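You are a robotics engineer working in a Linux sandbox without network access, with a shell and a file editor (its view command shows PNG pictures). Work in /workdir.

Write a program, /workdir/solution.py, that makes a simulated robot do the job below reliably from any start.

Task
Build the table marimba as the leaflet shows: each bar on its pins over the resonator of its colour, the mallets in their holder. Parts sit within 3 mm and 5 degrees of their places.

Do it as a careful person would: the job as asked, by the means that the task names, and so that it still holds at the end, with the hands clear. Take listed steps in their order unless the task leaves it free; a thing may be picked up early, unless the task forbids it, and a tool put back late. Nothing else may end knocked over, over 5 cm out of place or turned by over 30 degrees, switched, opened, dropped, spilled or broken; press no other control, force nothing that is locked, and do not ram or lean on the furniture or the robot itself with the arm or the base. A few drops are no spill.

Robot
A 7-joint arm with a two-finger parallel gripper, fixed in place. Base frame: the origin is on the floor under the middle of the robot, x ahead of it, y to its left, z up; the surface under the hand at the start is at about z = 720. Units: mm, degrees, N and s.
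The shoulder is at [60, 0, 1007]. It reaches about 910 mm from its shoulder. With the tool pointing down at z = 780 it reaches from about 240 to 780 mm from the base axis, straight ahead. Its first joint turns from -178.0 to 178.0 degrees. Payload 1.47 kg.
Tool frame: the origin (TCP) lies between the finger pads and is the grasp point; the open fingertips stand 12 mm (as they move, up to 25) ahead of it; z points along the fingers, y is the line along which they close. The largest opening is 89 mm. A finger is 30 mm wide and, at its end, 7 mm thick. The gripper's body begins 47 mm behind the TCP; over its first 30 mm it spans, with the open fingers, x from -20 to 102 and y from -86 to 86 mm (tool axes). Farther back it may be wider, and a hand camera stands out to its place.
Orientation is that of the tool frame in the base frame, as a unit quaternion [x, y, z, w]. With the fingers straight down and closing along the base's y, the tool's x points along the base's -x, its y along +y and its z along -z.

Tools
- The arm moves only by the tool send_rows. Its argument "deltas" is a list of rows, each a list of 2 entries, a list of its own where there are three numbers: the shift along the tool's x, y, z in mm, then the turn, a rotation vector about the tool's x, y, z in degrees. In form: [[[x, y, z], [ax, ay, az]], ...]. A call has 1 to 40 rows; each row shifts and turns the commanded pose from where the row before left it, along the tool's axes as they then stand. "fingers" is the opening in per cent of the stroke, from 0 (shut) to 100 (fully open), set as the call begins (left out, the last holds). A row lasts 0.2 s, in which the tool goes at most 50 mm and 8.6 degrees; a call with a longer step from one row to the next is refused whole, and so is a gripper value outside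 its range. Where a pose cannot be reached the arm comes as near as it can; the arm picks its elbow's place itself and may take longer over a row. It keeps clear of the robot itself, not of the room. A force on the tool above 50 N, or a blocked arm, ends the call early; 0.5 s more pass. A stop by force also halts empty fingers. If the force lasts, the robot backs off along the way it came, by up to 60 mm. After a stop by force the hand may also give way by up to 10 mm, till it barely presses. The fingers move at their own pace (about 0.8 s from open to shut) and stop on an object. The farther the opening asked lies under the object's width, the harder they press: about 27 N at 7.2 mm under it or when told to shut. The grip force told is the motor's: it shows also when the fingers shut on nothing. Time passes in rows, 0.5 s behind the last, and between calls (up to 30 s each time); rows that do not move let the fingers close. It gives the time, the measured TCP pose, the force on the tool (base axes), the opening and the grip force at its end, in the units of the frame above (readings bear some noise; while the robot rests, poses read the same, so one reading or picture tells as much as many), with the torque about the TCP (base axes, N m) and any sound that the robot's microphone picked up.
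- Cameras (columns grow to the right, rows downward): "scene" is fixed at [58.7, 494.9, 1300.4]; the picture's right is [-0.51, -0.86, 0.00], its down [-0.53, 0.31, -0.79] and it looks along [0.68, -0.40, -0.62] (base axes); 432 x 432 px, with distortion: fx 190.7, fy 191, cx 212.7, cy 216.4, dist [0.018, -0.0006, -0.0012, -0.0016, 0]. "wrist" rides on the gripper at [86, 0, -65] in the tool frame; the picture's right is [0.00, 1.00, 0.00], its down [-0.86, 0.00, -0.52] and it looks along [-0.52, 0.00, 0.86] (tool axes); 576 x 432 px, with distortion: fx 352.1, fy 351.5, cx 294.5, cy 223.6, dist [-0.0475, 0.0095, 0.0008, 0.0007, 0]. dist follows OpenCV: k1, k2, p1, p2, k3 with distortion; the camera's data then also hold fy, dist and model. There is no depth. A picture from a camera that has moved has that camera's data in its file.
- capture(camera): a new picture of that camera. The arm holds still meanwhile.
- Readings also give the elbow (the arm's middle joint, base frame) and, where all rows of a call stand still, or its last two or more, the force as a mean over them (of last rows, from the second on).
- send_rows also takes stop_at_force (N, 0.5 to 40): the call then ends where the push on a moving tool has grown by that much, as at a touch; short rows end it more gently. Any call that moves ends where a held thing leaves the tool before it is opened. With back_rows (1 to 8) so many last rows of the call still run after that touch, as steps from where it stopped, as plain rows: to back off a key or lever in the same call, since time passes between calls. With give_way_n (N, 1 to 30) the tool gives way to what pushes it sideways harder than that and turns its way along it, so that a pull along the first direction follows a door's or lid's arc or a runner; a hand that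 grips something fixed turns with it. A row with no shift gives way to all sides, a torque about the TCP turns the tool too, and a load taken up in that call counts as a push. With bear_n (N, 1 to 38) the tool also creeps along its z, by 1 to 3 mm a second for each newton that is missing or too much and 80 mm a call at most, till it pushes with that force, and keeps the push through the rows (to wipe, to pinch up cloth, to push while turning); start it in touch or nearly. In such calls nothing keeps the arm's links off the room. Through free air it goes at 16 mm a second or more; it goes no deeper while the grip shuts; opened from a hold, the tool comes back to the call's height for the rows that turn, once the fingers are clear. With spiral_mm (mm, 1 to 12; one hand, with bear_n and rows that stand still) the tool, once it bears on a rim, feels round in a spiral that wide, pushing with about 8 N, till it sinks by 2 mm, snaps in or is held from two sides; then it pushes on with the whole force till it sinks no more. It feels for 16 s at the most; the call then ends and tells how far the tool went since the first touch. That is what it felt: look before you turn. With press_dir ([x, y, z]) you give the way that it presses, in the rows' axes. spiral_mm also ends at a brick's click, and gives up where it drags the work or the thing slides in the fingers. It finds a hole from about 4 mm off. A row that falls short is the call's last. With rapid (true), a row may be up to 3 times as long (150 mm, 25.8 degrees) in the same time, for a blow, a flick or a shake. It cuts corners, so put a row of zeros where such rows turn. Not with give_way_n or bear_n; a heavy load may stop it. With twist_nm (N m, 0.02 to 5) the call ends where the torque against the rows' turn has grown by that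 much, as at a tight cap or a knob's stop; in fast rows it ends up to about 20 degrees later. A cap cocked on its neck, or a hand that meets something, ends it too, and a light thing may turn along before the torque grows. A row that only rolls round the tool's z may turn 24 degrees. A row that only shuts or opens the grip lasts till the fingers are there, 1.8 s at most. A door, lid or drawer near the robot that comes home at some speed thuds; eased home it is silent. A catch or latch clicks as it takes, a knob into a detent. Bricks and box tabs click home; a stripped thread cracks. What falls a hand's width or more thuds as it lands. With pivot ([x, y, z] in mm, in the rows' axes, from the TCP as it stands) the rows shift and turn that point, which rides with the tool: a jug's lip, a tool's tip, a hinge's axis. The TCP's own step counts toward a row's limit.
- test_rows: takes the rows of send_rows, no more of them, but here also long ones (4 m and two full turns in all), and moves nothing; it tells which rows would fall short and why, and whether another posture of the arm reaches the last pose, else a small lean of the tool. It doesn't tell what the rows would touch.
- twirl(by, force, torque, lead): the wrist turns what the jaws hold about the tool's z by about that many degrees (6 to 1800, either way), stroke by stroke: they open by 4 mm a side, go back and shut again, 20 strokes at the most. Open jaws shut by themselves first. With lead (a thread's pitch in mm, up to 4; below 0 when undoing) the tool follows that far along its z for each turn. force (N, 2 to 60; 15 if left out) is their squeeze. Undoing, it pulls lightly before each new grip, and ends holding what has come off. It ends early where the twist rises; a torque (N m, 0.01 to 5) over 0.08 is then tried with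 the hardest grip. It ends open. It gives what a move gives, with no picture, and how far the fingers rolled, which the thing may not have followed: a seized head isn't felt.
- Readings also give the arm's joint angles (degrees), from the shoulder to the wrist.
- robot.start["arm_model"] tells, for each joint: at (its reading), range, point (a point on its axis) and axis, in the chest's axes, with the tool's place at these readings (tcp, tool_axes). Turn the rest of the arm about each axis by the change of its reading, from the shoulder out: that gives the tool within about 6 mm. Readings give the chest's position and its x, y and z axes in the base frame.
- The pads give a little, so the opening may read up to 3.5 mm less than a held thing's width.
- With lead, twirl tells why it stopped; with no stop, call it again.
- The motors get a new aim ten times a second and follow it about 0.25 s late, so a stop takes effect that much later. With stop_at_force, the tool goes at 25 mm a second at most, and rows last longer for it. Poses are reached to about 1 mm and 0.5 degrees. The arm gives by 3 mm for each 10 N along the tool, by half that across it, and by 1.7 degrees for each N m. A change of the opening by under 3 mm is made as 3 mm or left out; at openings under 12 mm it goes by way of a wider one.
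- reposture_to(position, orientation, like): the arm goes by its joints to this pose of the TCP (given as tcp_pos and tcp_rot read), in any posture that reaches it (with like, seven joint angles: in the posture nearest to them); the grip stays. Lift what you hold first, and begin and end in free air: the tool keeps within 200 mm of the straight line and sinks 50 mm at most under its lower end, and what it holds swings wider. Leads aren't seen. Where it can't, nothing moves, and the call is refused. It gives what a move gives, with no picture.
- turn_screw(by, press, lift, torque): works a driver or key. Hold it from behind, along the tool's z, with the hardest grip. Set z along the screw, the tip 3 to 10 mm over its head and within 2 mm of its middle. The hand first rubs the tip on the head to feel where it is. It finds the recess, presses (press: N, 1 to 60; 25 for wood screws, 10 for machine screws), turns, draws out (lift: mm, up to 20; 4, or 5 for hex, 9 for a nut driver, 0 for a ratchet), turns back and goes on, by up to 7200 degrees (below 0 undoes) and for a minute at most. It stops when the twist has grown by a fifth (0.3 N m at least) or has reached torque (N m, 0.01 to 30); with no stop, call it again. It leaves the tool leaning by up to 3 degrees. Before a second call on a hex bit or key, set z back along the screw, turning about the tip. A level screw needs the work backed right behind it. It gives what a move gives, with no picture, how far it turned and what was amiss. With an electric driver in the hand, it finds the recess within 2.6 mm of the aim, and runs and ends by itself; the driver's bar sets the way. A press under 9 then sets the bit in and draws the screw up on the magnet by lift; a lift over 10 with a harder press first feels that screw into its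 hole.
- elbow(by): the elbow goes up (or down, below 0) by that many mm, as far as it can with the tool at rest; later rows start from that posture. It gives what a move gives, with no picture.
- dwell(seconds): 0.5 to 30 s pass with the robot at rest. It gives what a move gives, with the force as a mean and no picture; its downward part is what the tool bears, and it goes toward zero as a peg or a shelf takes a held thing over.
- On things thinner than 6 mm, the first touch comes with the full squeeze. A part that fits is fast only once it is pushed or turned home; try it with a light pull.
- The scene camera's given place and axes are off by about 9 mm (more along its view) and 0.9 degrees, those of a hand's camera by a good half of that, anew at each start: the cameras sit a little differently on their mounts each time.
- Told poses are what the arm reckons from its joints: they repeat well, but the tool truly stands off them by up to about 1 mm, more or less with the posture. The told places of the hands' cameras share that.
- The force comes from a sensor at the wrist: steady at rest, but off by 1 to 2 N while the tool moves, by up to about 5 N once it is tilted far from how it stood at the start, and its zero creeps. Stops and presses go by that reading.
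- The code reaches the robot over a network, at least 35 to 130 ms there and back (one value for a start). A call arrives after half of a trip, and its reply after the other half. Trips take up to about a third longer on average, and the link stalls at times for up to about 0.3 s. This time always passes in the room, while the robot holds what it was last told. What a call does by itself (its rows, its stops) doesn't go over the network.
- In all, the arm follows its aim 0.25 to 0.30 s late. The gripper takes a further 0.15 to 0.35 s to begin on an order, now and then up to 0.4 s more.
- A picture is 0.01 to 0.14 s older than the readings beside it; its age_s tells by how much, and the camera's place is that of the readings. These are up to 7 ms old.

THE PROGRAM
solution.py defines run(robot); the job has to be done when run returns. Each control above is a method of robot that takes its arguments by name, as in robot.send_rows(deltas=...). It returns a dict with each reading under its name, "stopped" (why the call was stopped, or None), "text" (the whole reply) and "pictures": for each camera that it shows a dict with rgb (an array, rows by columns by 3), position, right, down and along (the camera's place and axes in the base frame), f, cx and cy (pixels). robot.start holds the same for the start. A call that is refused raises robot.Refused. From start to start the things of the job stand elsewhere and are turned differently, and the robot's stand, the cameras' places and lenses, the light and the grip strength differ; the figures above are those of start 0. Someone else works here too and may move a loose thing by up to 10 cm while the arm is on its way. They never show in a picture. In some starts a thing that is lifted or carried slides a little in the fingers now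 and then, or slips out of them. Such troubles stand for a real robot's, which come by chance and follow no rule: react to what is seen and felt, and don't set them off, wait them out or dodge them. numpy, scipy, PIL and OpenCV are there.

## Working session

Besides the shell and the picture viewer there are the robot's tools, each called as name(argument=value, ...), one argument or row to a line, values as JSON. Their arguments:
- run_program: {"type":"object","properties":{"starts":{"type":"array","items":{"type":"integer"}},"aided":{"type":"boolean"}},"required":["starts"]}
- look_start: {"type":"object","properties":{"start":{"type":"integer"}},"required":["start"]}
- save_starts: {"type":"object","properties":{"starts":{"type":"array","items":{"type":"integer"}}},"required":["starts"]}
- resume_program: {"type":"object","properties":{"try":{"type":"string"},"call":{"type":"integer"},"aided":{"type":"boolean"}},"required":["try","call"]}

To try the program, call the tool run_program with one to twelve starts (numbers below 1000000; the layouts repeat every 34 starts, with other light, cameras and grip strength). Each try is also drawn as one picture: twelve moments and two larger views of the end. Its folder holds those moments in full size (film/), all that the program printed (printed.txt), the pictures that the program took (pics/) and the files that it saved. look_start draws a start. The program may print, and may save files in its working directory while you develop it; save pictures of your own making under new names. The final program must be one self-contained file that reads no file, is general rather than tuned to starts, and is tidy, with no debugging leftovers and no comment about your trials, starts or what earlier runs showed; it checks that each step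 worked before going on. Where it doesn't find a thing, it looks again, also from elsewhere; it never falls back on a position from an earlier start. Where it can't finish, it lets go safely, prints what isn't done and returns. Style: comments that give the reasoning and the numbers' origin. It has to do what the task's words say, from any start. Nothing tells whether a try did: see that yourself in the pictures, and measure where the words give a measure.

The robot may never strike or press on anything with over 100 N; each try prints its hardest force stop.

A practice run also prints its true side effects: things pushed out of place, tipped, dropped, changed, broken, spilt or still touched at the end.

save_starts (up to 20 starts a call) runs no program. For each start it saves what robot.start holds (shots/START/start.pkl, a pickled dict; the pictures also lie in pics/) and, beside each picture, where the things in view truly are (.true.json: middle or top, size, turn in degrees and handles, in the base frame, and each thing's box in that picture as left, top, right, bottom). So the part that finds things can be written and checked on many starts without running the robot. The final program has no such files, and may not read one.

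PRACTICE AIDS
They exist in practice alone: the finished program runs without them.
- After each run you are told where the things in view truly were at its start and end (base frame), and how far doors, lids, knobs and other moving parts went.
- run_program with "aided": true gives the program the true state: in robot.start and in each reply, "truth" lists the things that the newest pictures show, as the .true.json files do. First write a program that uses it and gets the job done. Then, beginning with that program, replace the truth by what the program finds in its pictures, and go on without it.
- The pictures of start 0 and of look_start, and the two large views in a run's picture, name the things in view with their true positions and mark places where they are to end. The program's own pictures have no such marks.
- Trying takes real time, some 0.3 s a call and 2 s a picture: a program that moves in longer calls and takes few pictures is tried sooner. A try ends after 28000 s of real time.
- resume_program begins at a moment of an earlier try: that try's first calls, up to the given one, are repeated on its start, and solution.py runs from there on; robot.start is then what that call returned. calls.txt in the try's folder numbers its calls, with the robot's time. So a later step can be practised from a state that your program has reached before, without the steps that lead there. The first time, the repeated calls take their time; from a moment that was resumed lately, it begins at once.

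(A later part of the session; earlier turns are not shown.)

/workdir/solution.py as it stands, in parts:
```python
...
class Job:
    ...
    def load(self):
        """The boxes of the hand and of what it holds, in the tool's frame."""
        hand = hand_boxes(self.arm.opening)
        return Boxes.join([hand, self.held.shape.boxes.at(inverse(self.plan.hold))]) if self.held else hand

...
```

run_program(
  starts=[173,174,175,176,177,178,179,180,181,182,183,184],
)

```text
start 173: the program ran to its end; ended at 788 s after 476 calls; force stops 0; side effects: none; picture: runs/055_start173/film.png
truly, at the start (base frame, mm): red resonator middle [627.0, 314.0, 742.0], turned 38.0 degrees; red marimba bar middle [393.0, -300.0, 742.0], turned -90.0 degrees; orange resonator middle [606.0, -340.0, 777.0], turned -161.0 degrees; orange marimba bar middle [393.0, 255.0, 742.0], turned -90.0 degrees; yellow resonator middle [597.0, 505.0, 734.0], turned 160.0 degrees; yellow marimba bar middle [492.0, 464.0, 734.0], turned 5.0 degrees; green resonator middle [540.0, -355.0, 769.0], turned -90.0 degrees; green marimba bar middle [393.0, -245.0, 742.0], turned -90.0 degrees; teal resonator middle [604.0, 235.0, 765.0], turned 89.0 degrees; teal marimba bar middle [381.0, 467.0, 732.0], turned 97.0 degrees; blue resonator middle [540.0, -300.0, 761.0], turned -90.0 degrees; blue marimba bar middle [433.0, -369.0, 742.0], turned 83.0 degrees; purple resonator middle [629.0, 387.0, 757.0], turned 83.0 degrees; purple marimba bar middle [393.0, 310.0, 742.0], turned -90.0 degrees; inlaid front panel middle [401.0, 10.0, 753.0], turned -90.0 degrees; pin rail middle [357.0, 10.0, 745.0], turned -90.0 degrees
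truly, at the end (base frame, mm): red resonator middle [526.0, 150.0, 805.0], turned 0.0 degrees; red marimba bar middle [527.0, 150.0, 870.0], turned -90.0 degrees; orange resonator middle [526.0, 105.0, 809.0], turned 180.0 degrees; orange marimba bar middle [525.0, 106.0, 870.0], turned -89.0 degrees; yellow marimba bar middle [526.0, 60.0, 870.0], turned -90.0 degrees; green resonator middle [526.0, 15.0, 817.0], turned 0.0 degrees; green marimba bar middle [527.0, 15.0, 870.0], turned -90.0 degrees; teal resonator middle [526.0, -30.0, 821.0], turned -90.0 degrees; teal marimba bar middle [527.0, -30.0, 870.0], turned 90.0 degrees; blue resonator middle [525.0, -75.0, 825.0], turned 180.0 degrees; blue marimba bar middle [526.0, -75.0, 870.0], turned -90.0 degrees; purple resonator middle [525.0, -120.0, 829.0], turned 0.0 degrees; purple marimba bar middle [525.0, -120.0, 870.0], turned -90.0 degrees; inlaid front panel middle [460.0, 15.0, 820.0], turned -90.0 degrees; pin rail middle [566.0, 16.0, 866.0], turned -94.0 degrees; marimba mallet middle [551.0, -181.0, 857.0], turned -2.0 degrees
The marimba is built.

start 174: the program ran to its end; ended at 818 s after 476 calls; force stops 0; side effects: none; picture: runs/055_start174/film.png
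truly, at the start (base frame, mm): red resonator middle [631.0, 327.0, 743.0], turned -159.0 degrees; red marimba bar middle [393.0, -300.0, 742.0], turned -90.0 degrees; orange resonator middle [540.0, -245.0, 777.0], turned -90.0 degrees; orange marimba bar middle [393.0, 255.0, 742.0], turned -90.0 degrees; yellow resonator middle [632.0, 452.0, 773.0], turned -79.0 degrees; yellow marimba bar middle [511.0, 480.0, 726.0], turned 93.0 degrees; green resonator middle [615.0, -373.0, 769.0], turned -20.0 degrees; green marimba bar middle [393.0, -245.0, 742.0], turned -90.0 degrees; teal resonator middle [626.0, 236.0, 765.0], turned 121.0 degrees; teal marimba bar middle [370.0, 482.0, 736.0], turned 142.0 degrees; blue resonator middle [609.0, -293.0, 761.0], turned 6.0 degrees; blue marimba bar middle [366.0, -389.0, 735.0], turned 141.0 degrees; purple resonator middle [618.0, 399.0, 757.0], turned -17.0 degrees; purple marimba bar middle [403.0, 373.0, 742.0], turned 109.0 degrees; inlaid front panel middle [401.0, 10.0, 753.0], turned -90.0 degrees; pin rail middle [357.0, 10.0, 745.0], turned -90.0 degrees
truly, at the end (base frame, mm): red resonator middle [525.0, 149.0, 805.0], turned 0.0 degrees; red marimba bar middle [526.0, 150.0, 870.0], turned -90.0 degrees; orange marimba bar middle [526.0, 105.0, 870.0], turned -90.0 degrees; yellow marimba bar middle [524.0, 60.0, 870.0], turned 90.0 degrees; green resonator middle [525.0, 15.0, 817.0], turned 180.0 degrees; green marimba bar middle [525.0, 15.0, 870.0], turned -90.0 degrees; teal resonator middle [525.0, -30.0, 821.0], turned 0.0 degrees; teal marimba bar middle [525.0, -30.0, 870.0], turned 90.0 degrees; blue resonator middle [525.0, -75.0, 825.0], turned -90.0 degrees; blue marimba bar middle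 [525.0, -75.0, 870.0], turned 90.0 degrees; purple resonator middle [525.0, -120.0, 829.0], turned -180.0 degrees; purple marimba bar middle [525.0, -121.0, 870.0], turned 90.0 degrees; inlaid front panel middle [460.0, 15.0, 820.0], turned -90.0 degrees; pin rail middle [485.0, 15.0, 866.0], turned -87.0 degrees; marimba mallet middle [551.0, -181.0, 857.0], turned -28.0 degrees; pin rail middle [565.0, 15.0, 866.0], turned -93.0 degrees
red bar: the red bar slipped out of the fingers
yellow bar: the fingers met something on their way to the yellow bar
blue bar: the blue bar slipped out of the fingers
The marimba is built.

start 175: the program ran to its end; ended at 759 s after 460 calls; force stops 0; side effects: none; picture: runs/055_start175/film.png
truly, at the start (base frame, mm): red resonator middle [673.0, 346.0, 742.0], turned 76.0 degrees; red marimba bar middle [443.0, -250.0, 742.0], turned -90.0 degrees; orange resonator middle [643.0, -214.0, 777.0], turned 162.0 degrees; orange marimba bar middle [443.0, 305.0, 742.0], turned -90.0 degrees; yellow resonator middle [586.0, 555.0, 734.0], turned -83.0 degrees; yellow marimba bar middle [443.0, 415.0, 742.0], turned -90.0 degrees; green resonator middle [542.0, -299.0, 769.0], turned 101.0 degrees; green marimba bar middle [443.0, -195.0, 742.0], turned -90.0 degrees; teal resonator middle [670.0, 276.0, 765.0], turned 87.0 degrees; teal marimba bar middle [403.0, 532.0, 732.0], turned -128.0 degrees; blue resonator middle [633.0, -275.0, 761.0], turned -109.0 degrees; blue marimba bar middle [353.0, -306.0, 736.0], turned 79.0 degrees; purple resonator middle [670.0, 451.0, 757.0], turned 43.0 degrees; purple marimba bar middle [443.0, 360.0, 742.0], turned -90.0 degrees; inlaid front panel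 middle [451.0, 60.0, 753.0], turned -90.0 degrees; pin rail middle [331.0, 18.0, 736.0], turned 90.0 degrees
truly, at the end (base frame, mm): red resonator middle [575.0, 200.0, 805.0], turned -1.0 degrees; red marimba bar middle [575.0, 200.0, 870.0], turned -90.0 degrees; orange marimba bar middle [575.0, 155.0, 870.0], turned -90.0 degrees; yellow resonator middle [575.0, 110.0, 813.0], turned -179.0 degrees; yellow marimba bar middle [576.0, 109.0, 870.0], turned -91.0 degrees; green resonator middle [576.0, 65.0, 817.0], turned -180.0 degrees; green marimba bar middle [575.0, 65.0, 870.0], turned -90.0 degrees; teal resonator middle [575.0, 20.0, 821.0], turned 90.0 degrees; teal marimba bar middle [576.0, 20.0, 870.0], turned 90.0 degrees; blue resonator middle [575.0, -25.0, 825.0], turned 180.0 degrees; blue marimba bar middle [575.0, -25.0, 870.0], turned 90.0 degrees; purple resonator middle [575.0, -71.0, 829.0], turned -90.0 degrees; purple marimba bar middle [575.0, -70.0, 870.0], turned -90.0 degrees; inlaid front panel middle [510.0, 65.0, 820.0], turned -90.0 degrees; pin rail middle [535.0, 64.0, 866.0], turned 94.0 degrees; marimba mallet middle [551.0, -132.0, 856.0], turned 30.0 degrees
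teal bar: the teal bar slipped out of the fingers
The marimba is built.

start 176: the program ran to its end; ended at 680 s after 406 calls; force stops 0; side effects: none; picture: runs/055_start176/film.png
truly, at the start (base frame, mm): red resonator middle [490.0, 260.0, 781.0], turned -90.0 degrees; red marimba bar middle [343.0, -350.0, 742.0], turned -90.0 degrees; orange resonator middle [543.0, -303.0, 777.0], turned -171.0 degrees; orange marimba bar middle [360.0, 191.0, 742.0], turned -75.0 degrees; yellow resonator middle [537.0, 343.0, 773.0], turned 176.0 degrees; yellow marimba bar middle [286.0, 432.0, 736.0], turned -170.0 degrees; green resonator middle [568.0, -433.0, 769.0], turned 49.0 degrees; green marimba bar middle [343.0, -295.0, 742.0], turned -90.0 degrees; teal resonator middle [553.0, 221.0, 765.0], turned -152.0 degrees; teal marimba bar middle [372.0, 435.0, 735.0], turned 34.0 degrees; blue resonator middle [490.0, -350.0, 761.0], turned -90.0 degrees; blue marimba bar middle [308.0, -439.0, 739.0], turned -37.0 degrees; purple resonator middle [490.0, 315.0, 757.0], turned -90.0 degrees; purple marimba bar middle [343.0, 260.0, 742.0], turned -90.0 degrees; inlaid front panel middle [351.0, -40.0, 753.0], turned -90.0 degrees; pin rail middle [307.0, -40.0, 745.0], turned -90.0 degrees
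truly, at the end (base frame, mm): red marimba bar middle [475.0, 100.0, 870.0], turned -90.0 degrees; orange marimba bar middle [476.0, 55.0, 870.0], turned -90.0 degrees; yellow marimba bar middle [475.0, 10.0, 870.0], turned 90.0 degrees; green resonator middle [475.0, -35.0, 817.0], turned -90.0 degrees; green marimba bar middle [476.0, -35.0, 870.0], turned -90.0 degrees; teal resonator middle [476.0, -80.0, 821.0], turned 90.0 degrees; teal marimba bar middle [476.0, -80.0, 870.0], turned -90.0 degrees; blue resonator middle [476.0, -125.0, 825.0], turned -180.0 degrees; blue marimba bar middle [476.0, -125.0, 870.0], turned 90.0 degrees; purple resonator middle [475.0, -170.0, 829.0], turned -180.0 degrees; purple marimba bar middle [476.0, -170.0, 870.0], turned -90.0 degrees; inlaid front panel middle [409.0, -35.0, 820.0], turned -90.0 degrees; pin rail middle [435.0, -35.0, 866.0], turned -87.0 degrees; marimba mallet middle [501.0, -232.0, 857.0], turned -91.0 degrees; pin rail middle [515.0, -35.0, 866.0], turned 86.0 degrees; marimba mallet middle [450.0, -230.0, 857.0], turned -1.0 degrees
The marimba is built.

start 177: the program ran to its end; ended at 666 s after 408 calls; force stops 0; side effects: none; picture: runs/055_start177/film.png
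truly, at the start (base frame, mm): red resonator middle [540.0, 360.0, 781.0], turned -90.0 degrees; red marimba bar middle [393.0, -250.0, 742.0], turned -90.0 degrees; orange resonator middle [606.0, -223.0, 777.0], turned 63.0 degrees; orange marimba bar middle [332.0, 303.0, 740.0], turned 88.0 degrees; yellow resonator middle [591.0, 439.0, 773.0], turned 58.0 degrees; yellow marimba bar middle [393.0, 415.0, 742.0], turned -90.0 degrees; green resonator middle [615.0, -305.0, 769.0], turned -35.0 degrees; green marimba bar middle [393.0, -195.0, 742.0], turned -90.0 degrees; teal resonator middle [607.0, 280.0, 765.0], turned -50.0 degrees; teal marimba bar middle [312.0, 464.0, 737.0], turned -92.0 degrees; blue resonator middle [540.0, -250.0, 761.0], turned -90.0 degrees; blue marimba bar middle [393.0, -305.0, 742.0], turned -90.0 degrees; purple resonator middle [608.0, 503.0, 757.0], turned 179.0 degrees; purple marimba bar middle [393.0, 360.0, 742.0], turned -90.0 degrees; inlaid front panel middle [401.0, 60.0, 753.0], turned -90.0 degrees; pin rail middle [357.0, 60.0, 745.0], turned -90.0 degrees
truly, at the end (base frame, mm): red resonator middle [526.0, 200.0, 805.0], turned 0.0 degrees; red marimba bar middle [526.0, 200.0, 870.0], turned -90.0 degrees; orange marimba bar middle [525.0, 156.0, 870.0], turned 90.0 degrees; yellow marimba bar middle [526.0, 111.0, 870.0], turned -90.0 degrees; green resonator middle [526.0, 65.0, 817.0], turned 90.0 degrees; green marimba bar middle [525.0, 65.0, 870.0], turned -90.0 degrees; teal resonator middle [525.0, 20.0, 821.0], turned 0.0 degrees; teal marimba bar middle [525.0, 20.0, 870.0], turned -90.0 degrees; blue resonator middle [525.0, -25.0, 825.0], turned 180.0 degrees; blue marimba bar middle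 [525.0, -25.0, 870.0], turned -90.0 degrees; purple resonator middle [525.0, -70.0, 829.0], turned 0.0 degrees; purple marimba bar middle [525.0, -70.0, 870.0], turned -90.0 degrees; inlaid front panel middle [459.0, 65.0, 820.0], turned -90.0 degrees; pin rail middle [565.0, 64.0, 866.0], turned -93.0 degrees; marimba mallet middle [551.0, -132.0, 857.0], turned -91.0 degrees; pin rail middle [485.0, 65.0, 866.0], turned -86.0 degrees
The marimba is built.

start 178: the program ran to its end; ended at 724 s after 432 calls; force stops 0; side effects: none; picture: runs/055_start178/film.png
truly, at the start (base frame, mm): red resonator middle [704.0, 297.0, 746.0], turned -174.0 degrees; red marimba bar middle [493.0, -250.0, 742.0], turned -90.0 degrees; orange resonator middle [596.0, -187.0, 777.0], turned -82.0 degrees; orange marimba bar middle [493.0, 305.0, 742.0], turned -90.0 degrees; yellow resonator middle [726.0, 487.0, 773.0], turned 161.0 degrees; yellow marimba bar middle [400.0, 424.0, 735.0], turned 4.0 degrees; green resonator middle [714.0, -228.0, 769.0], turned -110.0 degrees; green marimba bar middle [493.0, -195.0, 742.0], turned -90.0 degrees; teal resonator middle [640.0, 305.0, 765.0], turned -90.0 degrees; teal marimba bar middle [520.0, 498.0, 740.0], turned -111.0 degrees; blue resonator middle [691.0, -338.0, 761.0], turned 167.0 degrees; blue marimba bar middle [493.0, -305.0, 742.0], turned -90.0 degrees; purple resonator middle [640.0, 415.0, 757.0], turned -90.0 degrees; purple marimba bar middle [530.0, 389.0, 742.0], turned 41.0 degrees; inlaid front panel middle [501.0, 60.0, 753.0], turned -90.0 degrees; pin rail middle [457.0, 60.0, 745.0], turned -90.0 degrees
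truly, at the end (base frame, mm): red resonator middle [625.0, 200.0, 805.0], turned 89.0 degrees; red marimba bar middle [625.0, 200.0, 870.0], turned -90.0 degrees; orange resonator middle [626.0, 155.0, 809.0], turned 0.0 degrees; orange marimba bar middle [626.0, 155.0, 870.0], turned -90.0 degrees; yellow resonator middle [625.0, 110.0, 813.0], turned 179.0 degrees; yellow marimba bar middle [626.0, 110.0, 870.0], turned -90.0 degrees; green resonator middle [626.0, 66.0, 817.0], turned 0.0 degrees; green marimba bar middle [626.0, 65.0, 870.0], turned -90.0 degrees; teal resonator middle [626.0, 21.0, 821.0], turned -90.0 degrees; teal marimba bar middle [626.0, 21.0, 870.0], turned 90.0 degrees; blue resonator middle [626.0, -25.0, 825.0], turned 0.0 degrees; blue marimba bar middle [625.0, -25.0, 870.0], turned -90.0 degrees; purple resonator middle [625.0, -70.0, 829.0], turned 180.0 degrees; purple marimba bar middle [626.0, -70.0, 870.0], turned -90.0 degrees; inlaid front panel middle [560.0, 65.0, 820.0], turned -90.0 degrees; pin rail middle [586.0, 65.0, 866.0], turned -87.0 degrees
The marimba is built.

start 179: the program ran to its end; ended at 765 s after 458 calls; force stops 0; side effects: none; picture: runs/055_start179/film.png
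truly, at the start (base frame, mm): red resonator middle [661.0, 290.0, 743.0], turned 20.0 degrees; red marimba bar middle [443.0, -300.0, 742.0], turned -90.0 degrees; orange resonator middle [551.0, -238.0, 777.0], turned 0.0 degrees; orange marimba bar middle [443.0, 255.0, 742.0], turned -90.0 degrees; yellow resonator middle [590.0, 420.0, 773.0], turned -90.0 degrees; yellow marimba bar middle [443.0, 365.0, 742.0], turned -90.0 degrees; green resonator middle [472.0, -383.0, 769.0], turned -22.0 degrees; green marimba bar middle [443.0, -245.0, 742.0], turned -90.0 degrees; teal resonator middle [590.0, 255.0, 765.0], turned -90.0 degrees; teal marimba bar middle [476.0, 422.0, 741.0], turned -78.0 degrees; blue resonator middle [649.0, -260.0, 761.0], turned -152.0 degrees; blue marimba bar middle [373.0, -379.0, 735.0], turned -123.0 degrees; purple resonator middle [674.0, 444.0, 757.0], turned 142.0 degrees; purple marimba bar middle [443.0, 310.0, 742.0], turned -90.0 degrees; inlaid front panel middle [451.0, 10.0, 753.0], turned -90.0 degrees; pin rail middle [407.0, 10.0, 745.0], turned -90.0 degrees
truly, at the end (base frame, mm): red marimba bar middle [576.0, 150.0, 870.0], turned -90.0 degrees; orange marimba bar middle [575.0, 105.0, 870.0], turned -90.0 degrees; yellow marimba bar middle [576.0, 60.0, 870.0], turned -90.0 degrees; green resonator middle [576.0, 15.0, 817.0], turned 90.0 degrees; green marimba bar middle [575.0, 15.0, 870.0], turned -90.0 degrees; teal resonator middle [576.0, -30.0, 821.0], turned 90.0 degrees; teal marimba bar middle [575.0, -30.0, 870.0], turned -90.0 degrees; blue resonator middle [575.0, -75.0, 825.0], turned 180.0 degrees; blue marimba bar middle [575.0, -75.0, 870.0], turned -90.0 degrees; purple resonator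 middle [575.0, -120.0, 829.0], turned 0.0 degrees; purple marimba bar middle [576.0, -120.0, 870.0], turned -90.0 degrees; inlaid front panel middle [510.0, 15.0, 820.0], turned -90.0 degrees; pin rail middle [615.0, 14.0, 866.0], turned -93.0 degrees; marimba mallet middle [550.0, -180.0, 857.0], turned -31.0 degrees; pin rail middle [535.0, 15.0, 866.0], turned -87.0 degrees; marimba mallet middle [602.0, -181.0, 857.0], turned -90.0 degrees
panel: the panel has slid too far in the fingers
The marimba is built.

start 180: the program ran to its end; ended at 713 s after 425 calls; force stops 0; side effects: none; picture: runs/055_start180/film.png
truly, at the start (base frame, mm): red resonator middle [669.0, 221.0, 743.0], turned -165.0 degrees; red marimba bar middle [443.0, -350.0, 742.0], turned -90.0 degrees; orange resonator middle [656.0, -425.0, 777.0], turned -59.0 degrees; orange marimba bar middle [443.0, 205.0, 742.0], turned -90.0 degrees; yellow resonator middle [671.0, 360.0, 773.0], turned 27.0 degrees; yellow marimba bar middle [346.0, 380.0, 735.0], turned -165.0 degrees; green resonator middle [535.0, -411.0, 769.0], turned -137.0 degrees; green marimba bar middle [443.0, -295.0, 742.0], turned -90.0 degrees; teal resonator middle [590.0, 205.0, 765.0], turned -90.0 degrees; teal marimba bar middle [475.0, 389.0, 741.0], turned -111.0 degrees; blue resonator middle [643.0, -350.0, 761.0], turned -23.0 degrees; blue marimba bar middle [426.0, -408.0, 742.0], turned -98.0 degrees; purple resonator middle [590.0, 315.0, 757.0], turned -90.0 degrees; purple marimba bar middle [443.0, 260.0, 742.0], turned -90.0 degrees; inlaid front panel middle [451.0, -40.0, 753.0], turned -90.0 degrees; pin rail middle [407.0, -40.0, 745.0], turned -90.0 degrees
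truly, at the end (base frame, mm): red resonator middle [575.0, 99.0, 805.0], turned 0.0 degrees; red marimba bar middle [576.0, 100.0, 870.0], turned -90.0 degrees; orange resonator middle [575.0, 54.0, 809.0], turned 0.0 degrees; orange marimba bar middle [576.0, 55.0, 870.0], turned -90.0 degrees; yellow marimba bar middle [575.0, 10.0, 870.0], turned -90.0 degrees; green resonator middle [575.0, -35.0, 817.0], turned -180.0 degrees; green marimba bar middle [575.0, -35.0, 870.0], turned -90.0 degrees; teal resonator middle [575.0, -80.0, 821.0], turned 90.0 degrees; teal marimba bar middle [576.0, -80.0, 870.0], turned -90.0 degrees; blue resonator middle [575.0, -125.0, 825.0], turned -90.0 degrees; blue marimba bar middle [574.0, -125.0, 870.0], turned 90.0 degrees; purple resonator middle [575.0, -170.0, 829.0], turned -180.0 degrees; purple marimba bar middle [576.0, -170.0, 870.0], turned -90.0 degrees; inlaid front panel middle [508.0, -34.0, 820.0], turned -90.0 degrees; pin rail middle [615.0, -36.0, 866.0], turned 87.0 degrees; marimba mallet middle [601.0, -231.0, 857.0], turned -92.0 degrees
blue bar: the blue bar slipped out of the fingers
The marimba is built.

start 181: the program ran to its end; ended at 933 s after 529 calls; force stops 0; side effects: none; picture: runs/055_start181/film.png
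truly, at the start (base frame, mm): red resonator middle [540.0, 260.0, 781.0], turned -90.0 degrees; red marimba bar middle [393.0, -350.0, 742.0], turned -90.0 degrees; orange resonator middle [591.0, -342.0, 777.0], turned -57.0 degrees; orange marimba bar middle [277.0, 305.0, 730.0], turned 177.0 degrees; yellow resonator middle [587.0, 461.0, 734.0], turned 168.0 degrees; yellow marimba bar middle [433.0, 176.0, 740.0], turned -92.0 degrees; green resonator middle [611.0, -281.0, 769.0], turned -162.0 degrees; green marimba bar middle [393.0, -295.0, 742.0], turned -90.0 degrees; teal resonator middle [617.0, 220.0, 765.0], turned 172.0 degrees; teal marimba bar middle [454.0, 396.0, 739.0], turned 56.0 degrees; blue resonator middle [591.0, -437.0, 761.0], turned 71.0 degrees; blue marimba bar middle [377.0, -433.0, 740.0], turned 39.0 degrees; purple resonator middle [624.0, 375.0, 757.0], turned 111.0 degrees; purple marimba bar middle [367.0, 264.0, 740.0], turned 36.0 degrees; inlaid front panel middle [401.0, -40.0, 753.0], turned -90.0 degrees; pin rail middle [357.0, -40.0, 745.0], turned -90.0 degrees
truly, at the end (base frame, mm): red resonator middle [524.0, 99.0, 805.0], turned 0.0 degrees; red marimba bar middle [525.0, 99.0, 870.0], turned -90.0 degrees; orange marimba bar middle [525.0, 54.0, 870.0], turned 90.0 degrees; yellow resonator middle [524.0, 9.0, 813.0], turned -90.0 degrees; yellow marimba bar middle [526.0, 9.0, 870.0], turned -90.0 degrees; green resonator middle [525.0, -36.0, 817.0], turned -90.0 degrees; green marimba bar middle [525.0, -36.0, 870.0], turned -90.0 degrees; teal resonator middle [525.0, -81.0, 821.0], turned 0.0 degrees; teal marimba bar middle [526.0, -81.0, 870.0], turned 90.0 degrees; blue resonator middle [524.0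, -125.0, 825.0], turned -90.0 degrees; blue marimba bar middle [525.0, -126.0, 870.0], turned 90.0 degrees; purple resonator middle [524.0, -170.0, 829.0], turned 0.0 degrees; purple marimba bar middle [526.0, -171.0, 870.0], turned 90.0 degrees; inlaid front panel middle [459.0, -36.0, 820.0], turned -90.0 degrees; pin rail middle [565.0, -36.0, 866.0], turned 87.0 degrees; marimba mallet middle [551.0, -231.0, 857.0], turned -91.0 degrees
yellow bar: the hand finds no room to take the yellow bar
yellow bar: there is no free way
yellow bar: there is no free way
The marimba is built.

start 182: the program ran to its end; ended at 760 s after 437 calls; force stops 0; side effects: none; picture: runs/055_start182/film.png
truly, at the start (base frame, mm): red resonator middle [668.0, 240.0, 743.0], turned 23.0 degrees; red marimba bar middle [443.0, -350.0, 742.0], turned -90.0 degrees; orange resonator middle [590.0, -295.0, 777.0], turned -90.0 degrees; orange marimba bar middle [443.0, 205.0, 742.0], turned -90.0 degrees; yellow resonator middle [642.0, 388.0, 773.0], turned 23.0 degrees; yellow marimba bar middle [457.0, 436.0, 726.0], turned 94.0 degrees; green resonator middle [641.0, -336.0, 769.0], turned 113.0 degrees; green marimba bar middle [443.0, -295.0, 742.0], turned -90.0 degrees; teal resonator middle [590.0, 205.0, 765.0], turned -90.0 degrees; teal marimba bar middle [371.0, 342.0, 739.0], turned 79.0 degrees; blue resonator middle [655.0, -400.0, 761.0], turned 82.0 degrees; blue marimba bar middle [443.0, -405.0, 742.0], turned -90.0 degrees; purple resonator middle [590.0, 315.0, 757.0], turned -90.0 degrees; purple marimba bar middle [443.0, 260.0, 742.0], turned -90.0 degrees; inlaid front panel middle [451.0, -40.0, 753.0], turned -90.0 degrees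; pin rail middle [407.0, -40.0, 745.0], turned -90.0 degrees
truly, at the end (base frame, mm): red marimba bar middle [575.0, 100.0, 870.0], turned -90.0 degrees; orange marimba bar middle [575.0, 55.0, 870.0], turned -90.0 degrees; yellow resonator middle [575.0, 10.0, 813.0], turned 90.0 degrees; yellow marimba bar middle [575.0, 10.0, 870.0], turned 90.0 degrees; green resonator middle [575.0, -35.0, 817.0], turned 90.0 degrees; green marimba bar middle [576.0, -35.0, 870.0], turned -90.0 degrees; teal resonator middle [575.0, -81.0, 821.0], turned 90.0 degrees; teal marimba bar middle [576.0, -80.0, 870.0], turned 90.0 degrees; blue resonator middle [575.0, -126.0, 825.0], turned 90.0 degrees; blue marimba bar middle [576.0, -125.0, 870.0], turned -90.0 degrees; purple resonator middle [575.0, -171.0, 829.0], turned 180.0 degrees; purple marimba bar middle [575.0, -170.0, 870.0], turned 90.0 degrees; inlaid front panel middle [510.0, -35.0, 820.0], turned -90.0 degrees; pin rail middle [616.0, -35.0, 866.0], turned 87.0 degrees; marimba mallet middle [601.0, -231.0, 857.0], turned -75.0 degrees; pin rail middle [535.0, -36.0, 866.0], turned -87.0 degrees
purple bar: the purple bar slipped out of the fingers
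The marimba is built.

start 183: the program ran to its end; ended at 743 s after 423 calls; force stops 0; side effects: none; picture: runs/055_start183/film.png
truly, at the start (base frame, mm): red resonator middle [673.0, 253.0, 742.0], turned 117.0 degrees; red marimba bar middle [443.0, -350.0, 742.0], turned -90.0 degrees; orange resonator middle [656.0, -400.0, 777.0], turned -70.0 degrees; orange marimba bar middle [443.0, 205.0, 742.0], turned -90.0 degrees; yellow resonator middle [590.0, 370.0, 773.0], turned -90.0 degrees; yellow marimba bar middle [443.0, 315.0, 742.0], turned -90.0 degrees; green resonator middle [500.0, -400.0, 769.0], turned -83.0 degrees; green marimba bar middle [443.0, -295.0, 742.0], turned -90.0 degrees; teal resonator middle [654.0, 193.0, 765.0], turned -67.0 degrees; teal marimba bar middle [460.0, 418.0, 737.0], turned -144.0 degrees; blue resonator middle [590.0, -350.0, 761.0], turned -90.0 degrees; blue marimba bar middle [355.0, -407.0, 736.0], turned -99.0 degrees; purple resonator middle [643.0, 371.0, 757.0], turned -112.0 degrees; purple marimba bar middle [443.0, 260.0, 742.0], turned -90.0 degrees; inlaid front panel middle [451.0, -40.0, 753.0], turned -90.0 degrees; pin rail middle [407.0, -40.0, 745.0], turned -90.0 degrees
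truly, at the end (base frame, mm): red resonator middle [575.0, 100.0, 805.0], turned 0.0 degrees; red marimba bar middle [575.0, 100.0, 870.0], turned -90.0 degrees; orange marimba bar middle [575.0, 55.0, 870.0], turned -90.0 degrees; yellow marimba bar middle [575.0, 10.0, 870.0], turned -90.0 degrees; green resonator middle [575.0, -35.0, 817.0], turned 90.0 degrees; green marimba bar middle [576.0, -35.0, 870.0], turned -90.0 degrees; teal resonator middle [575.0, -80.0, 821.0], turned -180.0 degrees; teal marimba bar middle [576.0, -80.0, 870.0], turned 90.0 degrees; blue resonator middle [575.0, -125.0, 825.0], turned 180.0 degrees; blue marimba bar middle [575.0, -126.0, 870.0], turned -90.0 degrees; purple resonator middle [575.0, -171.0, 829.0], turned 89.0 degrees; purple marimba bar middle [575.0, -171.0, 870.0], turned -90.0 degrees; inlaid front panel middle [509.0, -35.0, 820.0], turned -90.0 degrees; pin rail middle [615.0, -35.0, 866.0], turned 87.0 degrees; marimba mallet middle [551.0, -234.0, 857.0], turned 2.0 degrees; pin rail middle [535.0, -35.0, 866.0], turned -87.0 degrees
The marimba is built.

start 184: the program ran to its end; ended at 727 s after 436 calls; force stops 0; side effects: none; picture: runs/055_start184/film.png
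truly, at the start (base frame, mm): red resonator middle [642.0, 368.0, 743.0], turned -170.0 degrees; red marimba bar middle [443.0, -250.0, 742.0], turned -90.0 degrees; orange resonator middle [590.0, -195.0, 777.0], turned -90.0 degrees; orange marimba bar middle [443.0, 305.0, 742.0], turned -90.0 degrees; yellow resonator middle [657.0, 503.0, 773.0], turned -58.0 degrees; yellow marimba bar middle [443.0, 415.0, 742.0], turned -90.0 degrees; green resonator middle [590.0, -305.0, 769.0], turned -90.0 degrees; green marimba bar middle [443.0, -195.0, 742.0], turned -90.0 degrees; teal resonator middle [590.0, 305.0, 765.0], turned -90.0 degrees; teal marimba bar middle [412.0, 513.0, 732.0], turned 91.0 degrees; blue resonator middle [668.0, -247.0, 761.0], turned -140.0 degrees; blue marimba bar middle [377.0, -333.0, 735.0], turned 60.0 degrees; purple resonator middle [590.0, 415.0, 757.0], turned -90.0 degrees; purple marimba bar middle [443.0, 360.0, 742.0], turned -90.0 degrees; inlaid front panel middle [451.0, 60.0, 753.0], turned -90.0 degrees; pin rail middle [407.0, 60.0, 745.0], turned -90.0 degrees
truly, at the end (base frame, mm): red marimba bar middle [577.0, 200.0, 870.0], turned -90.0 degrees; orange marimba bar middle [576.0, 155.0, 870.0], turned -90.0 degrees; yellow marimba bar middle [575.0, 110.0, 870.0], turned -90.0 degrees; green resonator middle [575.0, 65.0, 817.0], turned 91.0 degrees; green marimba bar middle [576.0, 65.0, 870.0], turned -90.0 degrees; teal resonator middle [575.0, 20.0, 821.0], turned -90.0 degrees; teal marimba bar middle [577.0, 20.0, 870.0], turned -90.0 degrees; blue resonator middle [575.0, -25.0, 825.0], turned -180.0 degrees; blue marimba bar middle [576.0, -25.0, 870.0], turned 90.0 degrees; purple resonator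 middle [575.0, -70.0, 829.0], turned -180.0 degrees; purple marimba bar middle [576.0, -70.0, 870.0], turned -90.0 degrees; inlaid front panel middle [509.0, 65.0, 820.0], turned -90.0 degrees; pin rail middle [536.0, 65.0, 866.0], turned -87.0 degrees; marimba mallet middle [550.0, -130.0, 857.0], turned 30.0 degrees; pin rail middle [616.0, 66.0, 866.0], turned -93.0 degrees; marimba mallet middle [601.0, -131.0, 857.0], turned -89.0 degrees
The marimba is built.
```

```bash
cd /workdir && ls runs/055_start178 runs/055_start178/film | head -40; ls runs/055_start178/pics | tail -4; python - <<'E'
import cv2,glob,numpy as np
ims=[]
for s in range(173,185):
    f=sorted(glob.glob(f'/workdir/runs/055_start{s}/pics/*wrist*.png'))[-1]
    im=cv2.imread(f); cv2.putText(im,str(s),(8,26),0,0.9,(0,255,255),2); ims.append(im)
for k in (0,1):
    g=np.vstack([np.hstack(ims[6*k+3*r:6*k+3*r+3]) for r in (0,1)]); cv2.imwrite(f'/workdir/tmp/end{k}.png',g)
E
```

```text
runs/055_start178:
calls.txt
film
film.png
pics
printed.txt
solution.py

runs/055_start178/film:
00_0s.png
01_26s.png
02_75s.png
03_110s.png
04_143s.png
05_180s.png
06_227s.png
07_282s.png
08_357s.png
09_494s.png
10_611s.png
11_724s.png
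477_wrist.json
477_wrist.png
479_wrist.json
479_wrist.png
```

View /workdir/tmp/end0.png

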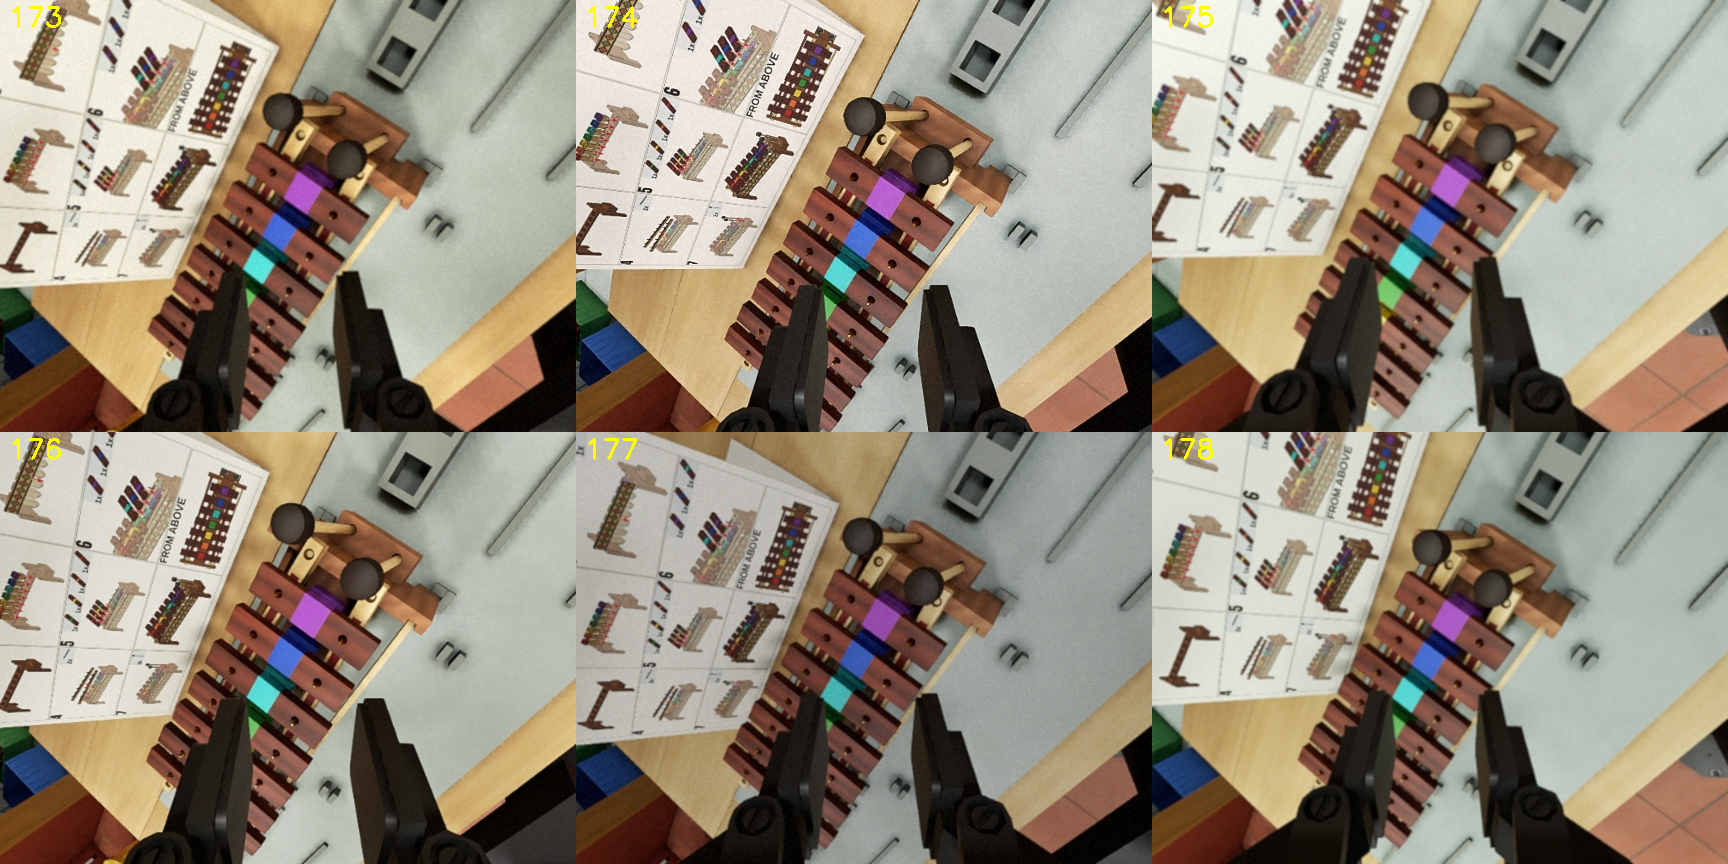

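View /workdir/tmp/end1.png

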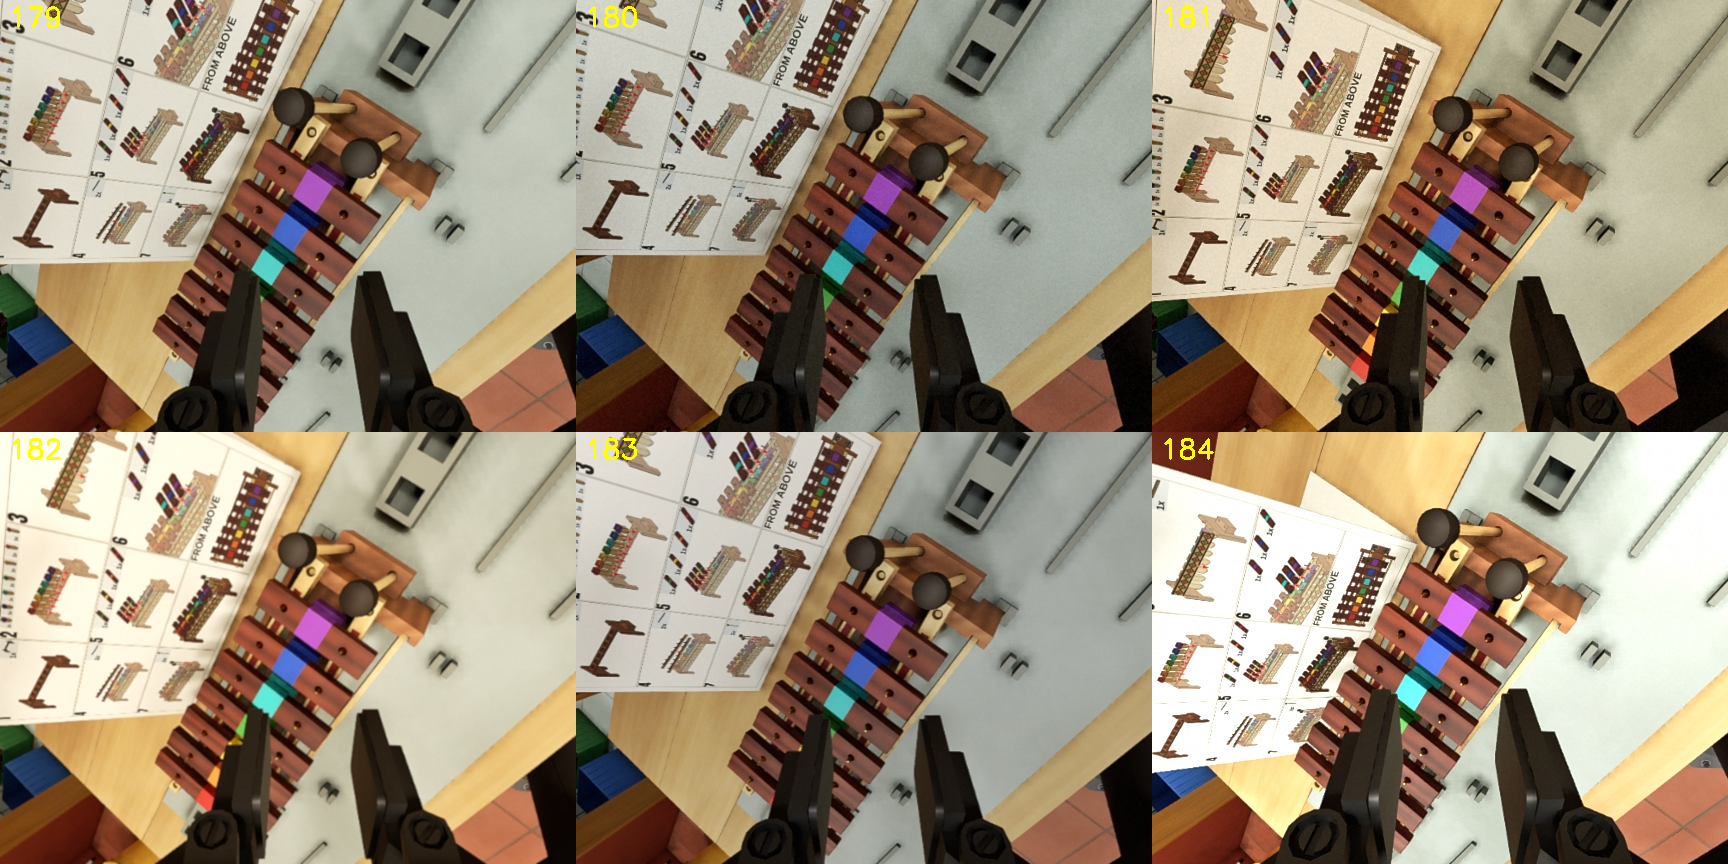

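```bash
cd /workdir && python - <<'E'
import cv2,glob,json,numpy as np
ims=[]
for s in range(173,185):
    fs=sorted(glob.glob(f'/workdir/runs/055_start{s}/pics/*wrist.json'),key=lambda f:int(f.split('/')[-1].split('_')[0]))
    pos=[np.array(json.load(open(f))['position']) for f in fs]
    # the last three pictures are the inspection views; take the front one's second round (after the panel)
    ref=pos[-2]; same=[f for f,p in zip(fs,pos) if np.linalg.norm(p-ref)<8]
    im=cv2.imread(same[1].replace('.json','.png'))[20:340,60:520].copy(); cv2.putText(im,str(s),(8,26),0,0.9,(0,255,255),2); ims.append(im)
cv2.imwrite('/workdir/tmp/end0.png',np.vstack([np.hstack(ims[4*r:4*r+4]) for r in range(3)]))
E
md5sum solution.py runs/055_start184/solution.py; cat runs/055_start*/printed.txt | sort | uniq -c
```

```text
de15fefc412dcac9b048a74e452cd46c  solution.py
de15fefc412dcac9b048a74e452cd46c  runs/055_start184/solution.py
     12 The marimba is built.
      2 blue bar: the blue bar slipped out of the fingers
      1 panel: the panel has slid too far in the fingers
      1 purple bar: the purple bar slipped out of the fingers
      1 red bar: the red bar slipped out of the fingers
      1 teal bar: the teal bar slipped out of the fingers
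      1 yellow bar: the fingers met something on their way to the yellow bar
      1 yellow bar: the hand finds no room to take the yellow bar
      2 yellow bar: there is no free way
```

View /workdir/tmp/end0.png

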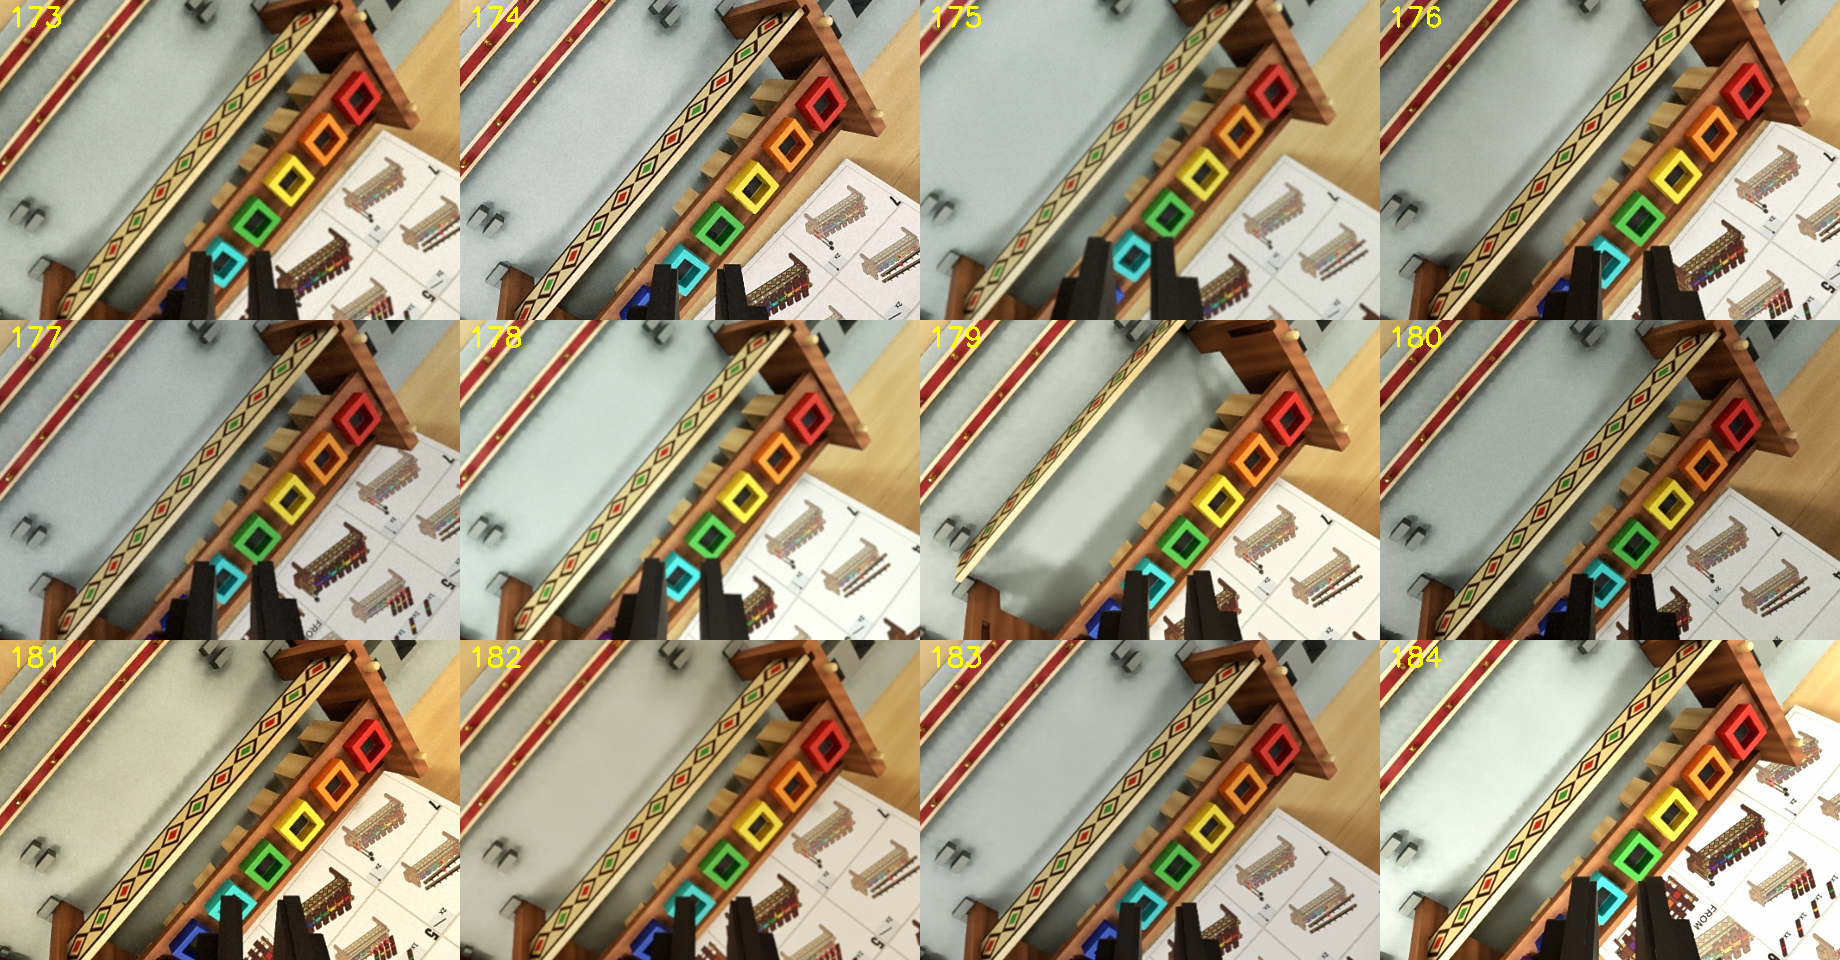

